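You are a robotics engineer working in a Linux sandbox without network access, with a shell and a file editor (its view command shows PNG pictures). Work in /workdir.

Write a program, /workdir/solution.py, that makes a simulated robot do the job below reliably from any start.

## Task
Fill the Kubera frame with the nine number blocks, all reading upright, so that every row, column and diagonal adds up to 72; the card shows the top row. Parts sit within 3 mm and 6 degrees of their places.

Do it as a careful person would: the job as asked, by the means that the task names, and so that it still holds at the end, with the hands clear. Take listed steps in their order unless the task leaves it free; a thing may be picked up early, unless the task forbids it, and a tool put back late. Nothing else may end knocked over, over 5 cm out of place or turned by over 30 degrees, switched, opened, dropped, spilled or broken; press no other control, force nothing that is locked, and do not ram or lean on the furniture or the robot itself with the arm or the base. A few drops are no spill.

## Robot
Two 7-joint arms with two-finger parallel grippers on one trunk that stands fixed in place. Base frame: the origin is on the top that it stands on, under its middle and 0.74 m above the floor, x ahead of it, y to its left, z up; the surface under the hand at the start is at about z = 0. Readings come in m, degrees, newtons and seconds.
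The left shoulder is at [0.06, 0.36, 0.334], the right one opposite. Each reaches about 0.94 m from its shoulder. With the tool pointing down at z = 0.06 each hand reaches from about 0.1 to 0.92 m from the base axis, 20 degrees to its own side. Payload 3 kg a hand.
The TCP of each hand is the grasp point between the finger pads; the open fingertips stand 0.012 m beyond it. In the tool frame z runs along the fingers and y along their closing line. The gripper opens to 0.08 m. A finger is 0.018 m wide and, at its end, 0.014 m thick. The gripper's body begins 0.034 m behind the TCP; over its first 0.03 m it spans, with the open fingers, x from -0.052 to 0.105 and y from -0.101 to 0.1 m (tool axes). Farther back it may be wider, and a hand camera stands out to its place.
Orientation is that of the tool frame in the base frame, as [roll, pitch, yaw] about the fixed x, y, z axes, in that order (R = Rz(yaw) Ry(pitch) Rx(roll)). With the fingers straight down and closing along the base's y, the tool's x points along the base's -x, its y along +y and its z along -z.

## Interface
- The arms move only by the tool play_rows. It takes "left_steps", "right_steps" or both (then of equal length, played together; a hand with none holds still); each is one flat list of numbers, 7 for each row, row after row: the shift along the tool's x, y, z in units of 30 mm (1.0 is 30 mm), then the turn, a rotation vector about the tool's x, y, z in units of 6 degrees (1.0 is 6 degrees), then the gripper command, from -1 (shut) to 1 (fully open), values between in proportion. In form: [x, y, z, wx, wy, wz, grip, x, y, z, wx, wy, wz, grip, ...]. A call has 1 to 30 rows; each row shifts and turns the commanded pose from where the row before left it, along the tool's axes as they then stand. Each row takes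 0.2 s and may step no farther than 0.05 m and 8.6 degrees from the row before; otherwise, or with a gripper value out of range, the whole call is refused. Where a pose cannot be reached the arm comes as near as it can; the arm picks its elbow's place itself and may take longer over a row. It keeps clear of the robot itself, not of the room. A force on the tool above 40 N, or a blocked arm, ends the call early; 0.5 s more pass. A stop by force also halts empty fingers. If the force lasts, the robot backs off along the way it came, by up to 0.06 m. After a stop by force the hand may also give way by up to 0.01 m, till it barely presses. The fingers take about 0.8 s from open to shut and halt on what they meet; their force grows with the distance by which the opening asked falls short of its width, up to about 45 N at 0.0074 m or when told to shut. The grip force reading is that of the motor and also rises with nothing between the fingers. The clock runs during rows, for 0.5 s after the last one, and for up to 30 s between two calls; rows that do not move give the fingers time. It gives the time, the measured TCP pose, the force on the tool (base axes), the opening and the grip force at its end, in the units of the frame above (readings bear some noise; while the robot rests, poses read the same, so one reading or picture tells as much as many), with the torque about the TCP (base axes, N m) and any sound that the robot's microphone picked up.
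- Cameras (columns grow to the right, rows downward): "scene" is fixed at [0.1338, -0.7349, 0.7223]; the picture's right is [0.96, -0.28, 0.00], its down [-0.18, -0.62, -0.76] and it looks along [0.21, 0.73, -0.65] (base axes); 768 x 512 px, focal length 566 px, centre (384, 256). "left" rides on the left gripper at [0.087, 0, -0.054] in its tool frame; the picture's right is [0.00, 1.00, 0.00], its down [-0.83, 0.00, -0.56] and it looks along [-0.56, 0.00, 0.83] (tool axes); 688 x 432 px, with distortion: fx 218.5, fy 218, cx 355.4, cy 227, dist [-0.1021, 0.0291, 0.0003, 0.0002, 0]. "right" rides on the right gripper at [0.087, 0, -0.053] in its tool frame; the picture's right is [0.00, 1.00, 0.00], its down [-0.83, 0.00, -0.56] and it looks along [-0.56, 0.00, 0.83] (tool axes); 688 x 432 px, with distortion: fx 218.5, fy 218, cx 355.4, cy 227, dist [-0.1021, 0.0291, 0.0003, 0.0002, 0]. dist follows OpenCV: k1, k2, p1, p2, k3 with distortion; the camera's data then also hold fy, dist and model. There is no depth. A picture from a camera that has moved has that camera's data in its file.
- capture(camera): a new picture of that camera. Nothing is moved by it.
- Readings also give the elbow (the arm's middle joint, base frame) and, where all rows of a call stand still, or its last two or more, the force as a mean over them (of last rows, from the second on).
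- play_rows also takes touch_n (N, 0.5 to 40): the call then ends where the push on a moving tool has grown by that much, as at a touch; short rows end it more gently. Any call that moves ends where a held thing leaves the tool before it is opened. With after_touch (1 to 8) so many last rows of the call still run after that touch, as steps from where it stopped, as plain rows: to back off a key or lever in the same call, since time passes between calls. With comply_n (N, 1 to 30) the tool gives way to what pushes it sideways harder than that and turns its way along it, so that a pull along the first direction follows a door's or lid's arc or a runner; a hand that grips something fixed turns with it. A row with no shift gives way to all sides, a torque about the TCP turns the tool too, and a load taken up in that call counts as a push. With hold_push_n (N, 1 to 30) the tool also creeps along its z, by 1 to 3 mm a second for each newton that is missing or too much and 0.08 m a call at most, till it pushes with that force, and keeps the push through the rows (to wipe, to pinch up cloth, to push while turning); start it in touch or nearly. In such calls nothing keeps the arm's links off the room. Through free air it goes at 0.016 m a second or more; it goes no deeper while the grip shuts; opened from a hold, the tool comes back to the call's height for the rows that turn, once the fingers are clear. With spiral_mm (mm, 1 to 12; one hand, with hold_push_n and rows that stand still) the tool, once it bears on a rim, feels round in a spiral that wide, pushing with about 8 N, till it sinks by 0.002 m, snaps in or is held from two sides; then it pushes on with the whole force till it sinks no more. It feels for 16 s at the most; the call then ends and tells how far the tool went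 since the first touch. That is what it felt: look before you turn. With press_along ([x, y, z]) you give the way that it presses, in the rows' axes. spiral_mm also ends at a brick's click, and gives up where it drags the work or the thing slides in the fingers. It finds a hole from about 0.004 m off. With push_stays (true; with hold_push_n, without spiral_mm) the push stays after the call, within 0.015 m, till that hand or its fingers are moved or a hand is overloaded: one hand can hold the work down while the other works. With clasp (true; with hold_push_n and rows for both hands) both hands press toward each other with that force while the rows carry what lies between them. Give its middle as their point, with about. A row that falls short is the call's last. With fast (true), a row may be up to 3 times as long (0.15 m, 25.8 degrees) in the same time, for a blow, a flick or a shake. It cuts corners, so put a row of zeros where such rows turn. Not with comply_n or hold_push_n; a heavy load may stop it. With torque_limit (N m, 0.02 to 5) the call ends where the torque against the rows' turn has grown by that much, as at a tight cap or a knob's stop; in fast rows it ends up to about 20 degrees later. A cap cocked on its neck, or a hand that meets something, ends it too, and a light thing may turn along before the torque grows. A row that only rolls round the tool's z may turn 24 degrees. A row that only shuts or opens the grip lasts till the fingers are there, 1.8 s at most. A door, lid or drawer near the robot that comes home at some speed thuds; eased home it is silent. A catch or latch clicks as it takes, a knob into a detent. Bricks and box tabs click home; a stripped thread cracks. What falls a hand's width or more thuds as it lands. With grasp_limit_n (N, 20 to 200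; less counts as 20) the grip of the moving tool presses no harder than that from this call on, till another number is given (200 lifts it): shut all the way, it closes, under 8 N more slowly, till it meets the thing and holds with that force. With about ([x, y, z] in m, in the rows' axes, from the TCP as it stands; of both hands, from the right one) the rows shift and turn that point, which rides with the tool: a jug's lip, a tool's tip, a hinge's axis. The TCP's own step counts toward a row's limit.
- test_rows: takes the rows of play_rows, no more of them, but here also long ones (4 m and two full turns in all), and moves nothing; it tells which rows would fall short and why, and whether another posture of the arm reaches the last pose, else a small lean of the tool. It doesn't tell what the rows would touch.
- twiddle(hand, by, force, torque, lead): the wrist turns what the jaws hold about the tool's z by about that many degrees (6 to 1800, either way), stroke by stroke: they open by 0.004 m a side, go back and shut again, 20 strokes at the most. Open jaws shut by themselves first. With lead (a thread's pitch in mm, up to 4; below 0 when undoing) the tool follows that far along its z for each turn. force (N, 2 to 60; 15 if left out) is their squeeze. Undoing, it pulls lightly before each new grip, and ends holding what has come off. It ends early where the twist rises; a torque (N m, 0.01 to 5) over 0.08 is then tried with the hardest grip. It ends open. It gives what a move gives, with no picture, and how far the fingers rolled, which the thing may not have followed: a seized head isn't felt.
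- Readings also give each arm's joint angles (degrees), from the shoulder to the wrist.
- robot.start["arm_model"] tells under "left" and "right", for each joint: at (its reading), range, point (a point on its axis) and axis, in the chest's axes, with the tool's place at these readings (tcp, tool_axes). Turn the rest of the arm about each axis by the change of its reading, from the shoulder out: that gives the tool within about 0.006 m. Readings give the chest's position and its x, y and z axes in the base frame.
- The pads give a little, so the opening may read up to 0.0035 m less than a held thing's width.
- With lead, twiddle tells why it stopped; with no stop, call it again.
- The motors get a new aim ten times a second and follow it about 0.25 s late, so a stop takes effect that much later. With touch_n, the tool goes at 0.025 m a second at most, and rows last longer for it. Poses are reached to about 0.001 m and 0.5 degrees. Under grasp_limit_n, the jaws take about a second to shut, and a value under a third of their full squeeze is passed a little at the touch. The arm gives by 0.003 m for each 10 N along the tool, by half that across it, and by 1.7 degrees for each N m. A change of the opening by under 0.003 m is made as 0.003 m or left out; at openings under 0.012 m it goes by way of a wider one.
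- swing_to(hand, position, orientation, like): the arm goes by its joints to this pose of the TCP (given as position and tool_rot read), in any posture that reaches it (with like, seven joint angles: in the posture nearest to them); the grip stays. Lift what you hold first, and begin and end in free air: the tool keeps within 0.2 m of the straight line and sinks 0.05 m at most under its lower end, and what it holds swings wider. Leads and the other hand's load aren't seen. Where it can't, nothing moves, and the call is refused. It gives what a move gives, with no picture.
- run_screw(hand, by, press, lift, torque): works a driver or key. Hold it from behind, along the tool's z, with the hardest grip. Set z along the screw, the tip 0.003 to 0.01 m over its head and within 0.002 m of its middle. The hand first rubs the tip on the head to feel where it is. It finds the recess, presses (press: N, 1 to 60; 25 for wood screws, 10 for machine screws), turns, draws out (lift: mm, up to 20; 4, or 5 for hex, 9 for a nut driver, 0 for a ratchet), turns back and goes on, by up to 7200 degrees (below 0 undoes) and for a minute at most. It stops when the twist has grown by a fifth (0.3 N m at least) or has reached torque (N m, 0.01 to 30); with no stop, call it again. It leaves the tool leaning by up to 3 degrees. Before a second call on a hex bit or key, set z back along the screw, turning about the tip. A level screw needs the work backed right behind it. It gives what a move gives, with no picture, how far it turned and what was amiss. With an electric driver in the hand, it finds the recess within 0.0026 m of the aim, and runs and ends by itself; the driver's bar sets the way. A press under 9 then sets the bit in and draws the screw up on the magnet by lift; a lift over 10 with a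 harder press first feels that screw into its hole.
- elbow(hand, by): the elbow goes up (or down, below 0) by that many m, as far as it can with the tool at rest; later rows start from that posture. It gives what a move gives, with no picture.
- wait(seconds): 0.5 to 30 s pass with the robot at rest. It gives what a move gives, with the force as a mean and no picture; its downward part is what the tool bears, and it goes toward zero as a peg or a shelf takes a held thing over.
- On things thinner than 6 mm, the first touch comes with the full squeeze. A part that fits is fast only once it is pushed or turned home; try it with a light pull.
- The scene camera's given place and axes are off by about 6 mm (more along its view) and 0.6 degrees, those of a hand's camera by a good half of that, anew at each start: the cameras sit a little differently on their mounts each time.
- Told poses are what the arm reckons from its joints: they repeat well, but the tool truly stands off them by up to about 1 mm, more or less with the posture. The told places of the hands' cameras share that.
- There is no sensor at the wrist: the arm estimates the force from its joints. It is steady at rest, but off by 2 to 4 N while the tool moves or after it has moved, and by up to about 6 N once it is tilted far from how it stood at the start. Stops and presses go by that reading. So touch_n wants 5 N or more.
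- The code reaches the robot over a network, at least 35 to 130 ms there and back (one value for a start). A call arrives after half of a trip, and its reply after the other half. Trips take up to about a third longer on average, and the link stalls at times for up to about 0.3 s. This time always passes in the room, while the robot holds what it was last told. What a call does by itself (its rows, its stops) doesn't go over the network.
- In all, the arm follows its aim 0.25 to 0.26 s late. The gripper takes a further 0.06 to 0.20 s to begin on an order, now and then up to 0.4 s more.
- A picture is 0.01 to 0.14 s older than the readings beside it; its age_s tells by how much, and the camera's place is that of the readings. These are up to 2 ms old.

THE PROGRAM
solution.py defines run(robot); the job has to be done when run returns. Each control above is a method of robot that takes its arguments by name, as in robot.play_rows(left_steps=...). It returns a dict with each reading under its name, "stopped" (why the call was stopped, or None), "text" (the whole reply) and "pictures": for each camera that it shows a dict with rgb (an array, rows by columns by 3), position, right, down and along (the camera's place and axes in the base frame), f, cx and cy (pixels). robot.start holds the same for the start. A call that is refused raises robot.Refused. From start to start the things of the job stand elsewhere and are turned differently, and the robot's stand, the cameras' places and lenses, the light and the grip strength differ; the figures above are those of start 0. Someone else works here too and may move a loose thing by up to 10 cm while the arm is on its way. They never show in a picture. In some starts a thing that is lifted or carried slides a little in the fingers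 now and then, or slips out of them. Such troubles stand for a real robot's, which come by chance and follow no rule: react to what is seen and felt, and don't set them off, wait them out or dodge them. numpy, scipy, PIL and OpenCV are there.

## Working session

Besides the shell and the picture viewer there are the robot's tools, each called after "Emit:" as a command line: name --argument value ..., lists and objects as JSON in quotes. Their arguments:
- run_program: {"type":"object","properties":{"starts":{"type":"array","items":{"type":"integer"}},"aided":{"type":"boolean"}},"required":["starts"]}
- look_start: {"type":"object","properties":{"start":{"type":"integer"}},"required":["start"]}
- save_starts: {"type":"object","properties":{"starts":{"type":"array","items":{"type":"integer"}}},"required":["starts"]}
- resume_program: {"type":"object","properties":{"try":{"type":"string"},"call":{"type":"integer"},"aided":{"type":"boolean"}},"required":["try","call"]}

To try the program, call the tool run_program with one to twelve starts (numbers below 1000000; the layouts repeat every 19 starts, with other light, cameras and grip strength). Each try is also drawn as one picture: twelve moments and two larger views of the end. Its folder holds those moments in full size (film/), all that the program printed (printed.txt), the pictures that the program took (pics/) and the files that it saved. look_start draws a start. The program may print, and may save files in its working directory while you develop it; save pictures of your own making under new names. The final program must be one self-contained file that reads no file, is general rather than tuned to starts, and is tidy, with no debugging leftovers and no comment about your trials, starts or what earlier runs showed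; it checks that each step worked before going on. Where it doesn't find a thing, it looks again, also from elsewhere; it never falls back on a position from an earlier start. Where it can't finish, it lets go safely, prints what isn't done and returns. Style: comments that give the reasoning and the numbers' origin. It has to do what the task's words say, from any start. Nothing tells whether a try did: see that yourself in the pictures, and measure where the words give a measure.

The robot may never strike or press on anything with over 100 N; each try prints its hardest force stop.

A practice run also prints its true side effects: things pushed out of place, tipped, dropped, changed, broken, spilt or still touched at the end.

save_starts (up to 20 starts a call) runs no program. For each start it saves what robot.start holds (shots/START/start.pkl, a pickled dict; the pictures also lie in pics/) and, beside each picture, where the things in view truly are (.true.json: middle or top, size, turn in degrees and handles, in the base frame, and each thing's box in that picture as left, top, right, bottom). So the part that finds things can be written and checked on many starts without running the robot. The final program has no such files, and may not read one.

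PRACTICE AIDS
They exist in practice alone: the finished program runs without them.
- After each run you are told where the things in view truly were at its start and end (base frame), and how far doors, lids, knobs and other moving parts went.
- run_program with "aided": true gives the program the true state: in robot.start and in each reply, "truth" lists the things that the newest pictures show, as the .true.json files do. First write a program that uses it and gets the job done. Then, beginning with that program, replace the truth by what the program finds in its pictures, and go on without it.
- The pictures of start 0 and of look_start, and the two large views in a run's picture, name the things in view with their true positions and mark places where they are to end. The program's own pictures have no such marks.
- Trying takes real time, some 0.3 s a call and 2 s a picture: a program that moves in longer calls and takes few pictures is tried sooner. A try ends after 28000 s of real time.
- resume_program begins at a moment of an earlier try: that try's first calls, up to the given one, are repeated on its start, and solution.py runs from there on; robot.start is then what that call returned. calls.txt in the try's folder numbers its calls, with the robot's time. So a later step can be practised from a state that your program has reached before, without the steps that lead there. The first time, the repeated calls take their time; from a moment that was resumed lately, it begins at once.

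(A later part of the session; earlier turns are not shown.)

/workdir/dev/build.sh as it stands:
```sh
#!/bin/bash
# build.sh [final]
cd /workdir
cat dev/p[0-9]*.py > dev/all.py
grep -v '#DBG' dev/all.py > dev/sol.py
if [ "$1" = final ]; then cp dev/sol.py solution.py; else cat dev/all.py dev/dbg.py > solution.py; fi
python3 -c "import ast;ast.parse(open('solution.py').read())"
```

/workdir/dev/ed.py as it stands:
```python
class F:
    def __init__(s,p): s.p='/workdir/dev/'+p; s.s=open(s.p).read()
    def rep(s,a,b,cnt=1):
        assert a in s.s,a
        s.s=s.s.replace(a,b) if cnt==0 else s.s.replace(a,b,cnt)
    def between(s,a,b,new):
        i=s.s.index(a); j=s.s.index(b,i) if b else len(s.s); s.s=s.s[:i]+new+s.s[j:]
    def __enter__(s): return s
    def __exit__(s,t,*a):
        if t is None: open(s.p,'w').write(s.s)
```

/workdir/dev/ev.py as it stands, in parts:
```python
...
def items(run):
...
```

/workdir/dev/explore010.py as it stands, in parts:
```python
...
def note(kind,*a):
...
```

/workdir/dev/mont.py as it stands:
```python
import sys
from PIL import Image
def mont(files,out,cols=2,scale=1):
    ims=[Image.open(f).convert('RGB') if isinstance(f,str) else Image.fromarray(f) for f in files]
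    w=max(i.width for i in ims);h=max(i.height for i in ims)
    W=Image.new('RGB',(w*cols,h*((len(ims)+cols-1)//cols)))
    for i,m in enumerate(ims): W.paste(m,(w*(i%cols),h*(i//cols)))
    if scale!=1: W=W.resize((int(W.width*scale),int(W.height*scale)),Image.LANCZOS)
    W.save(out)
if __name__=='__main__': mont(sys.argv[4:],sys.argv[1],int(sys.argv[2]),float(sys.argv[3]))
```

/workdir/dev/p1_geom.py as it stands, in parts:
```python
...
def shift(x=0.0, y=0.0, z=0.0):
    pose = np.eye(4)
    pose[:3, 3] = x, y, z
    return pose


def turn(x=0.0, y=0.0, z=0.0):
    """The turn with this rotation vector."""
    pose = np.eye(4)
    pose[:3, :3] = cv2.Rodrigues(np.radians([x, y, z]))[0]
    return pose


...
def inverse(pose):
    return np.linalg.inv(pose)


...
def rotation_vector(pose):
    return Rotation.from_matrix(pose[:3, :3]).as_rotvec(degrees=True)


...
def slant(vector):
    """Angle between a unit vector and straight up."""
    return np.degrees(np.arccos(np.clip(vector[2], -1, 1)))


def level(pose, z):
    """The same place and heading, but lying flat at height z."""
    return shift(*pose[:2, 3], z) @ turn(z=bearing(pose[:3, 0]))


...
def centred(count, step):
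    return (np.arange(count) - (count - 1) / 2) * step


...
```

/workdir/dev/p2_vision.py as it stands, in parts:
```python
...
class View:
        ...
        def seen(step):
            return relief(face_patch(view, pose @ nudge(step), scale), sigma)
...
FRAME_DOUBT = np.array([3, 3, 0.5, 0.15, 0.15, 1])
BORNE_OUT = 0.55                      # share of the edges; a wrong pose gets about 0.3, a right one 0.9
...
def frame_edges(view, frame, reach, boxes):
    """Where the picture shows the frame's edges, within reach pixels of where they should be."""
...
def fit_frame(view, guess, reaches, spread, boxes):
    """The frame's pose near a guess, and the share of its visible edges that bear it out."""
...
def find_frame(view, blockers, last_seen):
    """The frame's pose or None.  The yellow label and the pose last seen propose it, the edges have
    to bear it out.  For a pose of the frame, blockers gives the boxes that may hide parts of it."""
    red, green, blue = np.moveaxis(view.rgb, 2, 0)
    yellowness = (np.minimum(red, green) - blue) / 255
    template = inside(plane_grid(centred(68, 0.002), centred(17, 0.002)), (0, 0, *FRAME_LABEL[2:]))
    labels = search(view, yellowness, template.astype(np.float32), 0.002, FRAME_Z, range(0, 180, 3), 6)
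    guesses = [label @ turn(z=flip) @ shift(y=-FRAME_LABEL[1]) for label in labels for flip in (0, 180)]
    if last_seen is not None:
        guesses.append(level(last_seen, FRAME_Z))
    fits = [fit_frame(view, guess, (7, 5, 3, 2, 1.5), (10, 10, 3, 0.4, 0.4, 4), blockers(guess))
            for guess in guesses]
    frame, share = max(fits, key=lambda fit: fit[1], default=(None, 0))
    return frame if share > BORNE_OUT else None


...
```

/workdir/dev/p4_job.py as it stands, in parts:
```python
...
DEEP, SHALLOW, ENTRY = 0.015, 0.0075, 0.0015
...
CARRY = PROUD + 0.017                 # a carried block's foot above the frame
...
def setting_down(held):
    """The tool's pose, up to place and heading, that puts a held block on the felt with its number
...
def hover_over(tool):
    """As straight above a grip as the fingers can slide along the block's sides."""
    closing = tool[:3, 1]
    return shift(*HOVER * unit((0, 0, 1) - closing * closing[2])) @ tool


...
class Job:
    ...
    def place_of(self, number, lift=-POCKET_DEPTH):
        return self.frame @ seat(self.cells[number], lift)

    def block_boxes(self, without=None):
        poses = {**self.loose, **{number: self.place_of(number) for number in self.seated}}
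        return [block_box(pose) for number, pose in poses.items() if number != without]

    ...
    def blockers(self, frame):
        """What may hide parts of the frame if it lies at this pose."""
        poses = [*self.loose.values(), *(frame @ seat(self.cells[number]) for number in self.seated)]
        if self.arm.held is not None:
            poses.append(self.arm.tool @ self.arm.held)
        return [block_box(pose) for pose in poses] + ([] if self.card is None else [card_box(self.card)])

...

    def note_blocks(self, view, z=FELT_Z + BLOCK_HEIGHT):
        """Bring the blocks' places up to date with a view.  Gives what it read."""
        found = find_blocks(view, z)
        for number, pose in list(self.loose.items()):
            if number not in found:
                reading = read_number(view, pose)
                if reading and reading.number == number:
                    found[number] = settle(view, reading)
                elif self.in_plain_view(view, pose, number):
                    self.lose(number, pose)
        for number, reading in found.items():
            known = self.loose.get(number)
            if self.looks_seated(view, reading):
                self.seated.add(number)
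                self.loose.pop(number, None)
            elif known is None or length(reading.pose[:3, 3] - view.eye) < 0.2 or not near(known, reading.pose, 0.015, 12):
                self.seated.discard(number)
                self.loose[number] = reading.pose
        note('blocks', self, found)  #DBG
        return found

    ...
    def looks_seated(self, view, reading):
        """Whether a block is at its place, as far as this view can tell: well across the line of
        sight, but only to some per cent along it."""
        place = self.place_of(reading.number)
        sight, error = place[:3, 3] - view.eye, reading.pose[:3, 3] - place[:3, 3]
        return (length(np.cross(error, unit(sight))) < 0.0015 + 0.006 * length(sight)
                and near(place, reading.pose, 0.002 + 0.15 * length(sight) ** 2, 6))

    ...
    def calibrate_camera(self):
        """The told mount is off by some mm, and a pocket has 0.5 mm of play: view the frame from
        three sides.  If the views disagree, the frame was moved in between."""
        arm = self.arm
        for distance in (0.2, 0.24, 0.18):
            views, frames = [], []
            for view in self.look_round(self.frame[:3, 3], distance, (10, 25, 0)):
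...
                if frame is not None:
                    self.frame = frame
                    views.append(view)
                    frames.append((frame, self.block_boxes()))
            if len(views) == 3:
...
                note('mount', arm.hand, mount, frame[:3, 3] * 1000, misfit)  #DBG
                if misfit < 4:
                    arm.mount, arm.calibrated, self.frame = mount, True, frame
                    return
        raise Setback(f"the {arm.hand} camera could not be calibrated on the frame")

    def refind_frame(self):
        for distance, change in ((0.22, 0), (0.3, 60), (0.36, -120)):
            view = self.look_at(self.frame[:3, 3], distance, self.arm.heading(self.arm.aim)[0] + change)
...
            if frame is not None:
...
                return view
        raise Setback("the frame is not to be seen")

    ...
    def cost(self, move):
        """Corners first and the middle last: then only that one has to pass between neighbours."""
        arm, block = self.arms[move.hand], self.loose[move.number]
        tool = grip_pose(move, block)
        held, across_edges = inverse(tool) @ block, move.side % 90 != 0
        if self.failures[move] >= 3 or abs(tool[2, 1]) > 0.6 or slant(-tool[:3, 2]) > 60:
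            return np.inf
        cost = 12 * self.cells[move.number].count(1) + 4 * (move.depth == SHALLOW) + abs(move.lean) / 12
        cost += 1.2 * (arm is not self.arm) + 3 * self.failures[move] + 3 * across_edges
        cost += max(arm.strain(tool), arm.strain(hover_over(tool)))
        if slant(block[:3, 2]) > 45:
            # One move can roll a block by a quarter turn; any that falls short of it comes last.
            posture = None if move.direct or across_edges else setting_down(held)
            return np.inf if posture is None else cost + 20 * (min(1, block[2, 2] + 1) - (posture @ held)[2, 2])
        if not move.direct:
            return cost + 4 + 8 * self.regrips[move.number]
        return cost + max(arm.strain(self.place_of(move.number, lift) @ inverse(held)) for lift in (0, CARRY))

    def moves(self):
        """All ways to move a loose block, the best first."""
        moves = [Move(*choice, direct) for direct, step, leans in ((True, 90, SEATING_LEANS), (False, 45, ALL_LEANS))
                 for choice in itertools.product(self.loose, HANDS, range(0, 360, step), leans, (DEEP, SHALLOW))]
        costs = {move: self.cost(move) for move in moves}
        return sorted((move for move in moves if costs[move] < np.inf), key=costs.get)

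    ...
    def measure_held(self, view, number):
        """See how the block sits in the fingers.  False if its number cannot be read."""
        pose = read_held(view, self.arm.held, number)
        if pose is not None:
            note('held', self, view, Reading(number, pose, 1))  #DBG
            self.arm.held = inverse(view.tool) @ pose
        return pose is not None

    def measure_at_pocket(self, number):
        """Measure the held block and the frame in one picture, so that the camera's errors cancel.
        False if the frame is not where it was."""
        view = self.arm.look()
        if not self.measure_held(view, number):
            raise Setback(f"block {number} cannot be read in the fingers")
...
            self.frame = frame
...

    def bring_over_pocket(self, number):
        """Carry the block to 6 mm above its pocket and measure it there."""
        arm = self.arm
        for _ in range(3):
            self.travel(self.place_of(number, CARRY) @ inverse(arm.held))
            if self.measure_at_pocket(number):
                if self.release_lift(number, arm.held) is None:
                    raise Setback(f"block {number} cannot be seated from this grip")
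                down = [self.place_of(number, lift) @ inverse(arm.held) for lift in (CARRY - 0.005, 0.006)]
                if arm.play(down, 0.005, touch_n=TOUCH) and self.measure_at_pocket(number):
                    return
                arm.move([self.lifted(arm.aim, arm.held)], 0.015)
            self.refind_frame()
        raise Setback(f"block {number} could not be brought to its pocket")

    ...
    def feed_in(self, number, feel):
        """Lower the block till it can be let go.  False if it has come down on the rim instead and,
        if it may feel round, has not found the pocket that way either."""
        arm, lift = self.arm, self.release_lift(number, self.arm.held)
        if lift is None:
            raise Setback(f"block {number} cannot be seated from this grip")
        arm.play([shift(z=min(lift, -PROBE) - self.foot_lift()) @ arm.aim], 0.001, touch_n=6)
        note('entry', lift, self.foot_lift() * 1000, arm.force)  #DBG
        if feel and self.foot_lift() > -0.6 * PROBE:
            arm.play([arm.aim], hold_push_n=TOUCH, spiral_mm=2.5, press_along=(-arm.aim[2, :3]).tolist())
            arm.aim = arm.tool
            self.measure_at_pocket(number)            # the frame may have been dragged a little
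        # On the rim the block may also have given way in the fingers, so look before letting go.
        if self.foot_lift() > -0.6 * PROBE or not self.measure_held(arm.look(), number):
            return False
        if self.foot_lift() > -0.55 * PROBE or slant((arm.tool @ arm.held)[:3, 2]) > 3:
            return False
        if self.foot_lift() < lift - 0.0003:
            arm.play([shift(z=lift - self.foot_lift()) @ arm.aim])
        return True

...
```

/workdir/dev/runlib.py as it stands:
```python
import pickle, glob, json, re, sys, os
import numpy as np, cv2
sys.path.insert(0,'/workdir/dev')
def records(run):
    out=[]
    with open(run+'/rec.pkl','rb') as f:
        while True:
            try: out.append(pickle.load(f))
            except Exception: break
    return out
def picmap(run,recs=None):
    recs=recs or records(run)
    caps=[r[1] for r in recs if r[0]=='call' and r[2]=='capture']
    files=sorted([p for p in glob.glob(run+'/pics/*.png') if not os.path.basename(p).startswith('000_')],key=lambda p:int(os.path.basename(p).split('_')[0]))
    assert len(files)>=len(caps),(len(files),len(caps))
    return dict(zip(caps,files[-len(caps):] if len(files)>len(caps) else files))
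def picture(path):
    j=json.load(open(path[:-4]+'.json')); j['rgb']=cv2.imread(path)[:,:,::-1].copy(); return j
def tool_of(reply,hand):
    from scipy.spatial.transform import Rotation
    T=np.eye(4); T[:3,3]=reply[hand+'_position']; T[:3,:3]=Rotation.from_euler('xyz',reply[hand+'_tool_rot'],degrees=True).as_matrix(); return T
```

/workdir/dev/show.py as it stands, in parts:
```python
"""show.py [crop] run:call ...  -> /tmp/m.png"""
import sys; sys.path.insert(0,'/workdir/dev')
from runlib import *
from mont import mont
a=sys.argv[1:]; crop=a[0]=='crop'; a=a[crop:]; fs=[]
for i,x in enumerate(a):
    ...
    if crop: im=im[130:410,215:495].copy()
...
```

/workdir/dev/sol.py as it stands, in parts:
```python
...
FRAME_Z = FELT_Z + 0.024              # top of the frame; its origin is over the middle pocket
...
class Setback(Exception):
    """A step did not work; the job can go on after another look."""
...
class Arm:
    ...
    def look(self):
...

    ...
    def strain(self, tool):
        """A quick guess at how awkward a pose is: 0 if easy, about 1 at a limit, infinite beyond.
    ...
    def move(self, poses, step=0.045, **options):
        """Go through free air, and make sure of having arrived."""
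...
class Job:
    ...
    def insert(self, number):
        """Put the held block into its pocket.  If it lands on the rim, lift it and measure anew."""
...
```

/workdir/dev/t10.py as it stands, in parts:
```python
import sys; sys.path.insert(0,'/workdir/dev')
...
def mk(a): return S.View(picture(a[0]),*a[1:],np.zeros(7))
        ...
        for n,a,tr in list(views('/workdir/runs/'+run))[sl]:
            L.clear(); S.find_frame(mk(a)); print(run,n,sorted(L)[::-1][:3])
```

Emit:
resume_program --try "010_start38" --call 239 --aided true

```text
start 38: the program crashed; ended at 484 s after 76 calls; force stops 0; side effects: none; picture: runs/012_start38/film.png
truly, at the start (base frame, m): kubera frame middle [0.335, -0.085, 0.021], turned -90.0 degrees; red number block middle [0.359, -0.294, 0.024], turned -24.0 degrees; white number block middle [0.429, 0.206, 0.02], turned 47.0 degrees; green number block middle [0.457, -0.229, 0.024], turned -143.0 degrees; blue number block middle [0.417, 0.137, 0.024], turned 82.0 degrees; yellow number block middle [0.339, -0.371, 0.021], turned 30.0 degrees; purple number block middle [0.354, 0.09, 0.024], turned -160.0 degrees; orange number block middle [0.371, -0.223, 0.024], turned 48.0 degrees; pink number block middle [0.419, 0.06, 0.024], turned -102.0 degrees; number square card middle [0.605, -0.083, 0.133], turned -88.0 degrees; grey felt board middle [0.335, -0.085, 0.005], turned -90.0 degrees
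truly, at the end (base frame, m): kubera frame middle [0.334, -0.085, 0.021], turned -90.0 degrees; red number block middle [0.38, -0.028, 0.036], turned -90.0 degrees; white number block middle [0.378, 0.07, 0.024], turned -53.0 degrees; green number block middle [0.324, -0.06, 0.054], turned 97.0 degrees; blue number block middle [0.28, 0.064, 0.03], turned -80.0 degrees; yellow number block middle [0.368, -0.034, 0.072], turned 30.0 degrees; purple number block middle [0.324, 0.093, 0.03], turned -138.0 degrees; orange number block middle [0.265, -0.029, 0.036], turned -90.0 degrees; black number block middle [0.393, -0.11, 0.054], turned 26.0 degrees; pink number block middle [0.266, -0.142, 0.036], turned -90.0 degrees; grey felt board middle [0.335, -0.085, 0.005], turned -90.0 degrees; number square card middle [0.605, -0.083, 0.133], turned -88.0 degrees
Setback: the left camera could not be calibrated on the frame.
Setback: the left camera could not be calibrated on the frame.
Traceback (most recent call last):
  File "solution.py", line 1595, in run
    step()
    ~~~~^^
  File "solution.py", line 1571, in work
    self.start_afresh()
    ~~~~~~~~~~~~~~~~~^^
  File "solution.py", line 1545, in start_afresh
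    self.survey()
    ~~~~~~~~~~~^^
  File "solution.py", line 1227, in survey
    self.take_over(hand)
    ~~~~~~~~~~~~~~^^^^^^
  File "solution.py", line 1120, in take_over
    self.calibrate_camera()
    ~~~~~~~~~~~~~~~~~~~~~^^
  File "solution.py", line 1180, in calibrate_camera
    mount, frame, misfit = calibrate(views, frames, self.blockers(self.frame))
                           ~~~~~~~~~^^^^^^^^^^^^^^^^^^^^^^^^^^^^^^^^^^^^^^^^^^
  File "solution.py", line 696, in calibrate
    sightings = [(view, frame_edges(view, frame, 1.5, boxes)) for view, frame in zip(views, frames)]
                        ~~~~~~~~~~~^^^^^^^^^^^^^^^^^^^^^^^^^
  File "solution.py", line 614, in frame_edges
    pixels = view.project(apply(frame, points))
                          ~~~~~^^^^^^^^^^^^^^^
  File "solution.py", line 112, in apply
    return np.asarray(points) @ pose[:3, :3].T + pose[:3, 3]
                                ~~~~^^^^^^^^
TypeError: tuple indices must be integers or slices, not tuple
```

```bash
cd /workdir/dev && python3 - <<'E'
from ed import F
with F('p2_vision.py') as f:
    f.rep('''        guesses.append(level(last_seen, FRAME_Z))
''','''        guesses += [level(last_seen, FRAME_Z) @ shift(x, y)
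                    for x, y in itertools.product(centred(3, 0.008), repeat=2)]
''')
with F('p4_job.py') as f:
    f.rep('frames.append((frame, self.block_boxes()))','frames.append(frame)')
with F('t10.py') as f:
    f.rep('S.find_frame(mk(a))','S.find_frame(mk(a),lambda f:[],S.shift(.3207,-.0857)@S.turn(z=-90))')
E
cd .. && bash dev/build.sh; OMP_NUM_THREADS=1 python3 dev/t10.py | head -8
```

```text
011_start38 9 [(0.8, 320, -87, -90), (0.8, 320, -87, -90), (0.8, 320, -87, -90)]
011_start38 11 [(0.79, 321, -86, -90), (0.79, 321, -86, -90), (0.79, 321, -86, -90)]
011_start38 14 [(0.62, 321, -86, -90), (0.62, 321, -86, -90), (0.62, 321, -86, -90)]
011_start38 17 [(0.73, 321, -83, -90), (0.73, 321, -83, -90), (0.49, 327, -83, -90)]
011_start38 20 [(0.7, 324, -83, -90), (0.7, 324, -83, -90), (0.7, 324, -83, -90)]
011_start38 23 [(0.73, 321, -86, -90), (0.72, 321, -86, -90), (0.72, 321, -86, -90)]
011_start38 26 [(0.8, 321, -83, -90), (0.8, 321, -83, -90), (0.58, 327, -83, -90)]
011_start38 29 [(0.73, 324, -84, -90), (0.73, 324, -84, -90), (0.73, 324, -84, -90)]
```

Emit:
resume_program --try "010_start38" --call 239 --aided true

```text
start 38: the program ran to its end; ended at 2304 s after 924 calls; force stops 0; side effects: none; picture: runs/013_start38/film.png
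truly, at the start (base frame, m): kubera frame middle [0.335, -0.085, 0.021], turned -90.0 degrees; red number block middle [0.359, -0.294, 0.024], turned -24.0 degrees; white number block middle [0.429, 0.206, 0.02], turned 47.0 degrees; green number block middle [0.457, -0.229, 0.024], turned -143.0 degrees; blue number block middle [0.417, 0.137, 0.024], turned 82.0 degrees; yellow number block middle [0.339, -0.371, 0.021], turned 30.0 degrees; purple number block middle [0.354, 0.09, 0.024], turned -160.0 degrees; orange number block middle [0.371, -0.223, 0.024], turned 48.0 degrees; pink number block middle [0.419, 0.06, 0.024], turned -102.0 degrees; number square card middle [0.605, -0.083, 0.133], turned -88.0 degrees; grey felt board middle [0.335, -0.085, 0.005], turned -90.0 degrees
truly, at the end (base frame, m): kubera frame middle [0.333, -0.081, 0.021], turned -88.0 degrees; red number block middle [0.376, -0.022, 0.036], turned -88.0 degrees; white number block middle [0.378, -0.079, 0.036], turned -88.0 degrees; green number block middle [0.379, -0.136, 0.036], turned -88.0 degrees; blue number block middle [0.319, -0.024, 0.036], turned -88.0 degrees; yellow number block middle [0.321, -0.081, 0.036], turned -88.0 degrees; purple number block middle [0.323, -0.138, 0.036], turned -88.0 degrees; orange number block middle [0.263, -0.027, 0.036], turned -88.0 degrees; black number block middle [0.264, -0.083, 0.036], turned -88.0 degrees; pink number block middle [0.266, -0.14, 0.036], turned -88.0 degrees
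Setback: block 28 is not where it was.
Setback: block 25 cannot be read in the fingers.
Setback: the right hand was stopped on its way.
The square is complete.
```

```bash
cd /workdir && grep -E 'MOVE|SETB|hover|TRUTH|entry|reach|press' runs/013_start38/dbg.txt | grep -v ' test ' | cut -c1-170; grep '  frame' runs/013_start38/dbg.txt | awk '{print $(NF-1),$NF}' | tr '\n' ';'
```

```text
MOVE None
MOVE Move(number=25, hand='left', side=90, lean=-28, depth=0.0075, direct=False)
  hover outline 0.977 [-0.65 0.45 0.00]
MOVE Move(number=25, hand='left', side=0, lean=-15, depth=0.015, direct=False)
  hover outline 0.942 [-0.89 1.06 0.00]
MOVE Move(number=25, hand='left', side=90, lean=-15, depth=0.015, direct=False)
  hover outline 0.890 [-0.69 0.25 0.00]
MOVE Move(number=28, hand='left', side=90, lean=-28, depth=0.015, direct=False)
  hover outline 0.817 [0.09 0.02 0.00]
MOVE Move(number=25, hand='left', side=270, lean=0, depth=0.015, direct=False)
MOVE Move(number=25, hand='left', side=270, lean=0, depth=0.015, direct=False)
MOVE Move(number=28, hand='right', side=180, lean=15, depth=0.015, direct=True)
  hover outline 0.600 [-2.28 -7.57 0.00]
SETBACK block 28 is not where it was
MOVE Move(number=25, hand='right', side=270, lean=0, depth=0.015, direct=True)
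  entry -0.012 -11.600 [-0.60 -1.70 4.00]
  entry -0.012 -0.818 [0.00 0.30 0.10]
  TRUTH moved kubera frame [0.334, -0.085, 0.021] [0.333, -0.081, 0.021] -88.000
SETBACK block 25 cannot be read in the fingers
MOVE Move(number=27, hand='right', side=90, lean=0, depth=0.015, direct=True)
  entry -0.012 -11.776 [-0.30 -0.30 -0.50]
  press 0.062 [-0.30 -0.60 -0.40]
MOVE Move(number=25, hand='right', side=90, lean=0, depth=0.015, direct=True)
  entry -0.012 -11.908 [1.90 0.10 0.50]
  press -0.188 [1.70 0.30 0.00]
MOVE Move(number=20, hand='left', side=0, lean=0, depth=0.015, direct=True)
  entry -0.012 -11.630 [-0.20 4.30 -0.20]
  press -0.515 [-1.30 3.50 4.70]
MOVE Move(number=24, hand='right', side=180, lean=0, depth=0.015, direct=False)
MOVE Move(number=24, hand='right', side=180, lean=0, depth=0.0075, direct=True)
  entry -0.003 -4.557 [-0.10 0.60 -1.10]
  press 0.268 [0.10 0.40 1.80]
MOVE Move(number=26, hand='right', side=0, lean=0, depth=0.015, direct=False)
  hover outline 0.728 [-0.64 -0.27 0.00]
MOVE Move(number=26, hand='right', side=90, lean=-15, depth=0.0075, direct=False)
  hover outline 0.855 [0.20 0.69 0.00]
MOVE Move(number=26, hand='right', side=0, lean=0, depth=0.015, direct=False)
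MOVE Move(number=26, hand='right', side=90, lean=0, depth=0.0075, direct=True)
  entry -0.003 -3.787 [3.40 1.00 -0.40]
  press 0.550 [-0.30 0.30 0.80]
MOVE Move(number=28, hand='right', side=0, lean=0, depth=0.0075, direct=False)
  hover outline 0.720 [1.31 -0.06 0.00]
SETBACK the right hand was stopped on its way
MOVE Move(number=28, hand='right', side=270, lean=-15, depth=0.015, direct=False)
MOVE Move(number=28, hand='right', side=0, lean=0, depth=0.015, direct=False)
MOVE Move(number=28, hand='right', side=90, lean=0, depth=0.0075, direct=True)
  entry -0.003 -4.837 [-0.50 0.60 -0.10]
  press 0.259 [-1.00 0.20 -0.70]
MOVE Move(number=22, hand='right', side=90, lean=-15, depth=0.0075, direct=False)
  hover outline 0.943 [0.44 -0.66 0.00]
MOVE Move(number=22, hand='right', side=90, lean=0, depth=0.0075, direct=True)
  entry -0.003 -4.110 [-0.30 -0.20 0.20]
  press 0.546 [0.60 1.30 2.30]
0.787 189;0.763 173;0.740 174;0.887 252;0.889 225;0.931 216;0.941 169;0.927 219;0.971 171;0.755 184;0.791 172;0.877 131;0.855 110;0.892 74;1.000 63;0.866 67;0.927 55;
```

View /workdir/runs/013_start38/film.png

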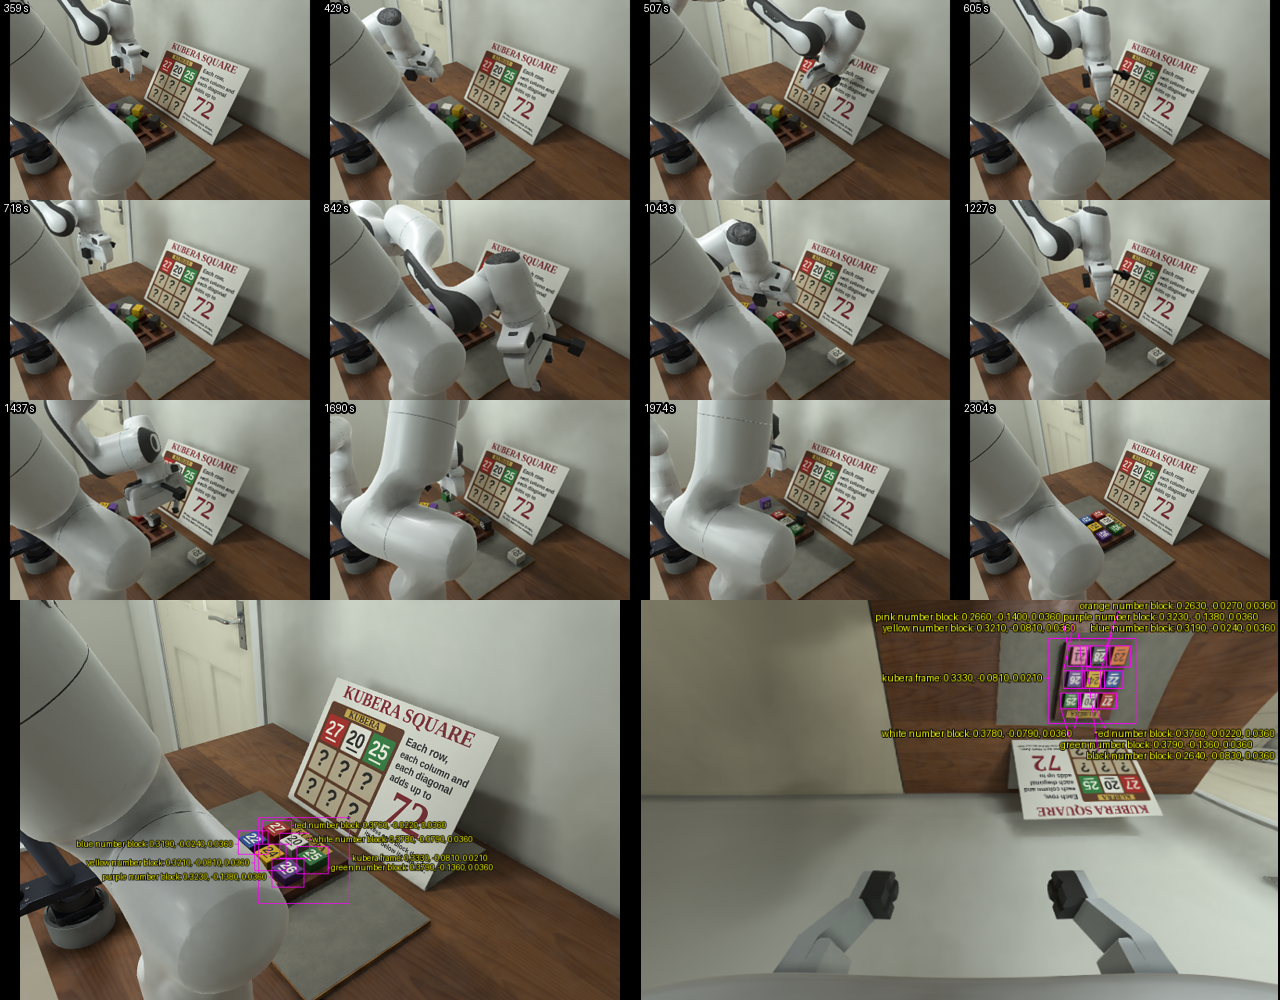

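```bash
cd /workdir && awk '/number=25, hand=.right., side=270/,/number=25, hand=.right., side=90/' runs/013_start38/dbg.txt | grep -v '^    #' | cut -c1-170 | head -60;  awk '/number=28, hand=.right., side=0, lean=0, depth=0.0075/,/SETBACK/' runs/013_start38/dbg.txt | cut -c1-200 | tail -12
```

```text
MOVE Move(number=25, hand='right', side=270, lean=0, depth=0.015, direct=True)
  #533 pic
  blocks 25:0.99,e1 27S:0.99,e0 missing [26]
  #537 pic
  held 25 1 [0.88 -0.03 -3.22] change [0.88 -0.03 -0.22] [-0.22 -0.27 -0.26]
  #540 pic
  held 25 1 [0.74 -0.02 -3.11] change [-0.14 0.01 0.11] [-0.13 -0.06 -0.05]
  frame [322.63 -84.72 33.01] [0.11 0.01 0.39] 0.787 189
  #542 pic
  held 25 1 [0.73 -0.02 -3.11] change [-0.01 -0.00 -0.00] [-0.04 0.01 -0.03]
  frame [322.41 -84.83 32.97] [0.13 0.18 0.25] 0.763 173
  lineup [-0.25 0.50] [-0.05 -0.07 0.20]
  lineup [0.56 -0.06] [0.05 -0.07 -0.20]
  lineup [-0.04 0.05] [0.05 -0.07 -0.20]
  entry -0.012 -11.600 [-0.60 -1.70 4.00]
  #547 pic
  #549 pic
  held 25 1 [0.70 -0.02 -3.09] change [-0.04 -0.00 0.02] [-0.02 0.01 0.01]
  frame [322.46 -84.95 32.93] [0.13 0.15 0.35] 0.740 174
  lineup [-0.35 -0.43] [0.06 -0.06 0.18]
  lineup [0.15 0.17] [0.06 -0.06 0.18]
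  #552 NOTE stopped in row 6 (right hand): the force on the tool changed by as much as was asked; the commanded pose now lies on the row's line, as far along as the tool 
  entry -0.012 -0.818 [0.00 0.30 0.10]
  TRUTH moved kubera frame [0.334, -0.085, 0.021] [0.333, -0.081, 0.021] -88.000
  #553 NOTE the right tool went since the first touch: [0.0001, 0.0052, 0.0]
  #554 pic
SETBACK block 25 cannot be read in the fingers
  #558 pic
  held 25 1 [1.01 -0.06 -3.39] change [0.31 -0.04 -0.30] [-0.10 -0.16 0.23]
  #563 pic
  blocks 24:0.99,e1 25:0.99,e1 27:0.98,e1 missing [26]
  #566 pic
  blocks 20:0.97,e1 21S:0.98,e1 23S:0.98,e0 24:0.99,e1 25:0.98,e0 27:0.99,e1 missing [26]
  blocks 20:0.97,e1 21S:0.98,e1 23S:0.98,e0 24:0.99,e1 25:0.98,e0 27:0.99,e1 missing [26]
  #569 pic
  #572 pic
  #575 pic
  blocks 21S:0.97,e1 23S:0.98,e0 24:0.99,e1 25:0.98,e1 27:0.98,e1 missing [26]
  blocks 23:0.98,e0 24:0.97,e1 25:0.99,e1 27:0.99,e0 missing [26]
  blocks 20:0.86,e2 21S:0.87,e1 23S:0.93,e0 24:0.98,e0 25:0.99,e0 27:0.98,e1 missing [26]
  outline 0.874 [324.52 93.40 30.80] 90.719
  ink 0.148 0.073
  ink 0.368 0.473
  ink 0.117 0.216
MOVE Move(number=27, hand='right', side=90, lean=0, depth=0.015, direct=True)
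  #579 pic
  blocks 25:0.98,e2 27:0.99,e1 missing []
  #583 pic
  held 27 1 [0.21 0.05 -3.15] change [0.21 0.05 -0.15] [0.01 -0.10 -0.23]
  #586 pic
  held 27 1 [0.22 0.05 -3.15] change [0.01 0.01 0.00] [-0.02 0.01 -0.03]
  frame [321.16 -80.95 33.16] [0.01 0.14 2.02] 0.887 252
  #588 pic
  held 27 1 [0.23 0.05 -3.16] change [0.01 -0.00 -0.01] [0.02 -0.01 0.04]
  frame [321.50 -81.14 33.24] [0.02 0.08 2.10] 0.889 225
  lineup [0.50 -0.71] [-0.03 0.01 0.03]
  lineup [0.54 0.38] [-0.03 0.01 0.03]
  lineup [-0.48 -0.08] [-0.03 0.01 0.03]
  lineup [-0.08 -0.29] [-0.03 0.01 0.03]
  entry -0.012 -11.776 [-0.30 -0.30 -0.50]
MOVE Move(number=28, hand='right', side=0, lean=0, depth=0.0075, direct=False)
    #784  r t 2065.200 [0.4189, -0.0762, 0.1132] 0.000 [-0.7, 0.4, 0.4] [42, 12, -2, 138, -10, 40, 63]
    #785  r t 2066.600 [0.4189, -0.076, 0.1134] 0.058 [-0.6, 0.3, 0.8] [42, 12, -2, 139, -10, 40, 63]
  #786 pic
  blocks 20S:0.99,e1 24S:0.99,e1 25S:0.99,e1 26S:0.99,e0 27S:0.99,e1 missing []
  hover outline 0.720 [1.31 -0.06 0.00]
    #787  r t 2069.800 [0.4189, -0.076, 0.1135] 0.049 [-0.7, 0.3, 0.8] [42, 12, -2, 139, -10, 40, 63]
    #788  r t 2072.400 [0.419, -0.0844, 0.0811] 0.049 [0.0, 1.2, 1.4] [42, 16, -3, 139, -12, 35, 62]
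  #788 NOTE stopped in row 10 (right hand): the force on the tool changed by as much as was asked; the commanded pose now lies on the row's line, as far along as the tool got
SETBACK the right hand was stopped on its way
```

```bash
cd /workdir && python3 dev/show.py crop 013_start38:542 013_start38:547 013_start38:554 013_start38:786; python3 - <<'E'
import sys; sys.path.insert(0,'/workdir/dev')
from runlib import *
for r in records('/workdir/runs/013_start38'):
    if r[0]=='call' and r[1] in (786,791,792,793,794,795):
        print(r[1],[ (t['centre'],t['yaw'],t['tilt']) for t in r[4].get('truth') or [] if 'black' in t['name']])
E
grep -n "outline" runs/013_start38/dbg.txt | tail -8
```

```text
786 [([0.432, -0.104, 0.054], 25.0, 90)]
791 [([0.432, -0.104, 0.054], 25.0, 90)]
792 [([0.432, -0.104, 0.054], 25.0, 90)]
793 [([0.432, -0.104, 0.054], 25.0, 90)]
794 [([0.432, -0.104, 0.054], 25.0, 90)]
795 [([0.432, -0.104, 0.054], 25.0, 90)]
1026:  hover outline 0.728 [-0.64 -0.27 0.00]
1054:  outline 0.813 [391.82 107.77 29.46] 89.562
1056:  outline 0.889 [280.44 63.99 29.74] 86.429
1063:  hover outline 0.855 [0.20 0.69 0.00]
1136:  hover outline 0.720 [1.31 -0.06 0.00]
1157:  outline 0.825 [431.87 -102.64 52.61] 89.852
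1195:  outline 0.899 [279.58 64.33 29.70] 88.787
1261:  hover outline 0.943 [0.44 -0.66 0.00]
```

View /tmp/m.png

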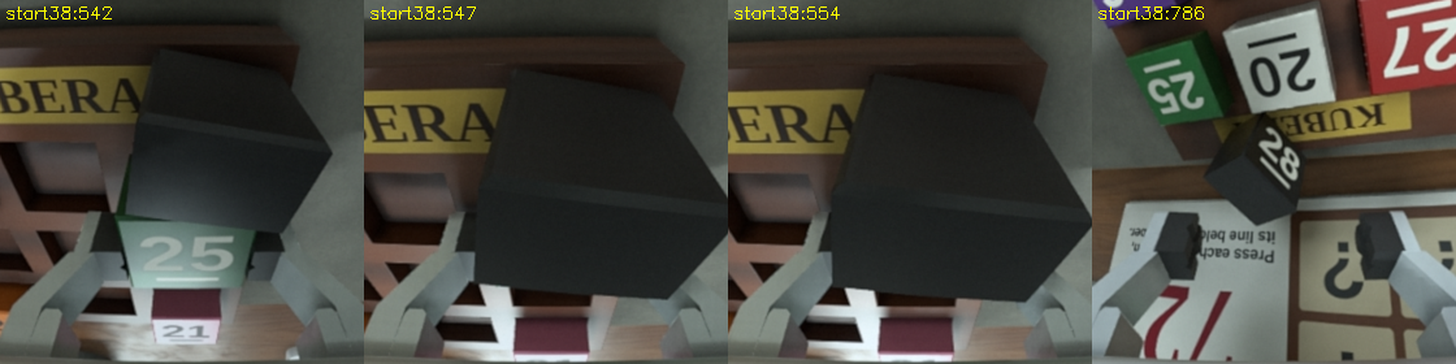

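```bash
cd /workdir/dev && python3 - <<'E'
from ed import F
with F('p4_job.py') as f:
    f.between('        cost = 12 * self.cells[move.number]','    def moves(self):','''        cost = 4 * (move.depth == SHALLOW) + abs(move.lean) / 12 + 3 * across_edges + 3 * self.failures[move]
        cost += 1.2 * (arm is not self.arm) + max(arm.strain(tool), arm.strain(hover_over(tool)))
        if slant(block[:3, 2]) > 45:
            # One move can roll a block by a quarter turn; any that falls short of it is put off.
            posture = None if move.direct or across_edges else setting_down(held)
            return np.inf if posture is None else cost + 20 * (min(1, block[2, 2] + 1) - (posture @ held)[2, 2])
        cost += 12 + 12 * self.cells[move.number].count(1)
        if not move.direct:
            return cost + 4 + 8 * self.regrips[move.number]
        return cost + max(arm.strain(self.place_of(move.number, lift) @ inverse(held)) for lift in (0, CARRY))

''')
    f.rep('''        """Corners first and the middle last: then only that one has to pass between neighbours."""''',
'''        """Tumbled blocks come first, then the corners, the edges and last the middle: then only that
        one has to pass between neighbours.  Among equals, the plainest grip is the best."""''')
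    f.rep('''        for number, reading in found.items():
            known = self.loose.get(number)
''','''        if not all(self.looks_seated(view, found[number]) for number in self.seated & set(found)):
            self.note_frame(view)                     # it may be the frame that has moved
        for number, reading in found.items():
            known = self.loose.get(number)
''')
    f.rep('''    def note_blocks(self''','''    def note_frame(self, view):
        """Bring the frame's place up to date with a view.  False if it is not to be seen."""
        frame = find_frame(view, self.blockers, self.frame)
        if frame is not None:
            self.frame, _ = fit_frame(view, level(frame, FRAME_Z), (3, 1.5), FRAME_DOUBT, self.blockers(frame))
        return frame is not None

    def note_blocks(self''')
    f.between('''            frame = find_frame(view, self.blockers, self.frame) if view else None''','''        raise Setback("the frame is not to be seen")''','''            if view and self.note_frame(view):
                return view
''')
    f.between('''        view = self.arm.look()
        if not self.measure_held(view, number):''','''    def bring_over_pocket''','''        view = self.arm.look()
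        frame, share = fit_frame(view, level(self.frame, FRAME_Z), (5, 3, 1.5), FRAME_DOUBT, self.blockers(self.frame))
        note('frame', frame[:3, 3] * 1000, rotation_vector(turn(z=90) @ frame), share, frame_edges(view, frame, 1.5, self.blockers(frame)).expected)  #DBG
        if share > BORNE_OUT:
            self.frame = frame
        if not self.measure_held(view, number):
            raise Setback(f"block {number} cannot be read in the fingers")
        return share > BORNE_OUT

''')
    f.rep('''@ arm.aim], 0.001, touch_n=6)
        note('entry\'''','''@ arm.aim], 0.001, touch_n=11 if feel else 6)
        note('entry\'''')
E
cd .. && bash dev/build.sh; cat dev/rep.py
```

```text
"""summary of runs: rep.py prefix [-v]"""
import sys,glob,re
for run in sorted(glob.glob(f'/workdir/runs/{sys.argv[1]}*'),key=lambda r:(r.split('_')[0],int(re.findall(r'\d+',r)[-1]))):
    try: L=open(run+'/dbg.txt').read().split('\n')
    except OSError: continue
    out=[];n=0
    for l in L:
        q=re.match(r' +#(\d+)',l)
        if q: n=int(q.group(1))
        if l.startswith('MOVE M'):
            m=dict(re.findall(r"(\w+)='?([\w.-]+)",l)); out.append(f" {m['number']}{m['hand'][0]}"+(f"L{m['lean']}" if m['lean']!='0' else '')+('s' if m['depth']!='0.015' else '')+('' if m['direct']=='True' else f"(relay{m['side']})"))
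        elif l.startswith('MOVE N'): out.append(' None')
        elif l.startswith('  entry'): out.append('.' if float(l.split()[2])<-2.7 else 'x')
        elif l.startswith('SETBACK'): out.append(f' [#{n} {l[8:]}]')
        elif 'TRUTH moved' in l: out.append(f' <#{n} moved {l.split("moved ")[1].split(" [")[0]}>')
        elif ' test ' in l: out.append('?')
        elif 'REFUSED' in l: out.append(' REFUSED')
        elif 'NOTE' in l and 'changed by as much' not in l: out.append(' {'+l.strip()[:110]+'}')
    s=re.sub(r'\?{3,}',lambda m:f'?{len(m.group(0))}',''.join(out))
    print(run.split('/')[-1],s,'=>',open(run+'/printed.txt').read().strip().split('\n')[-1][:70])
```

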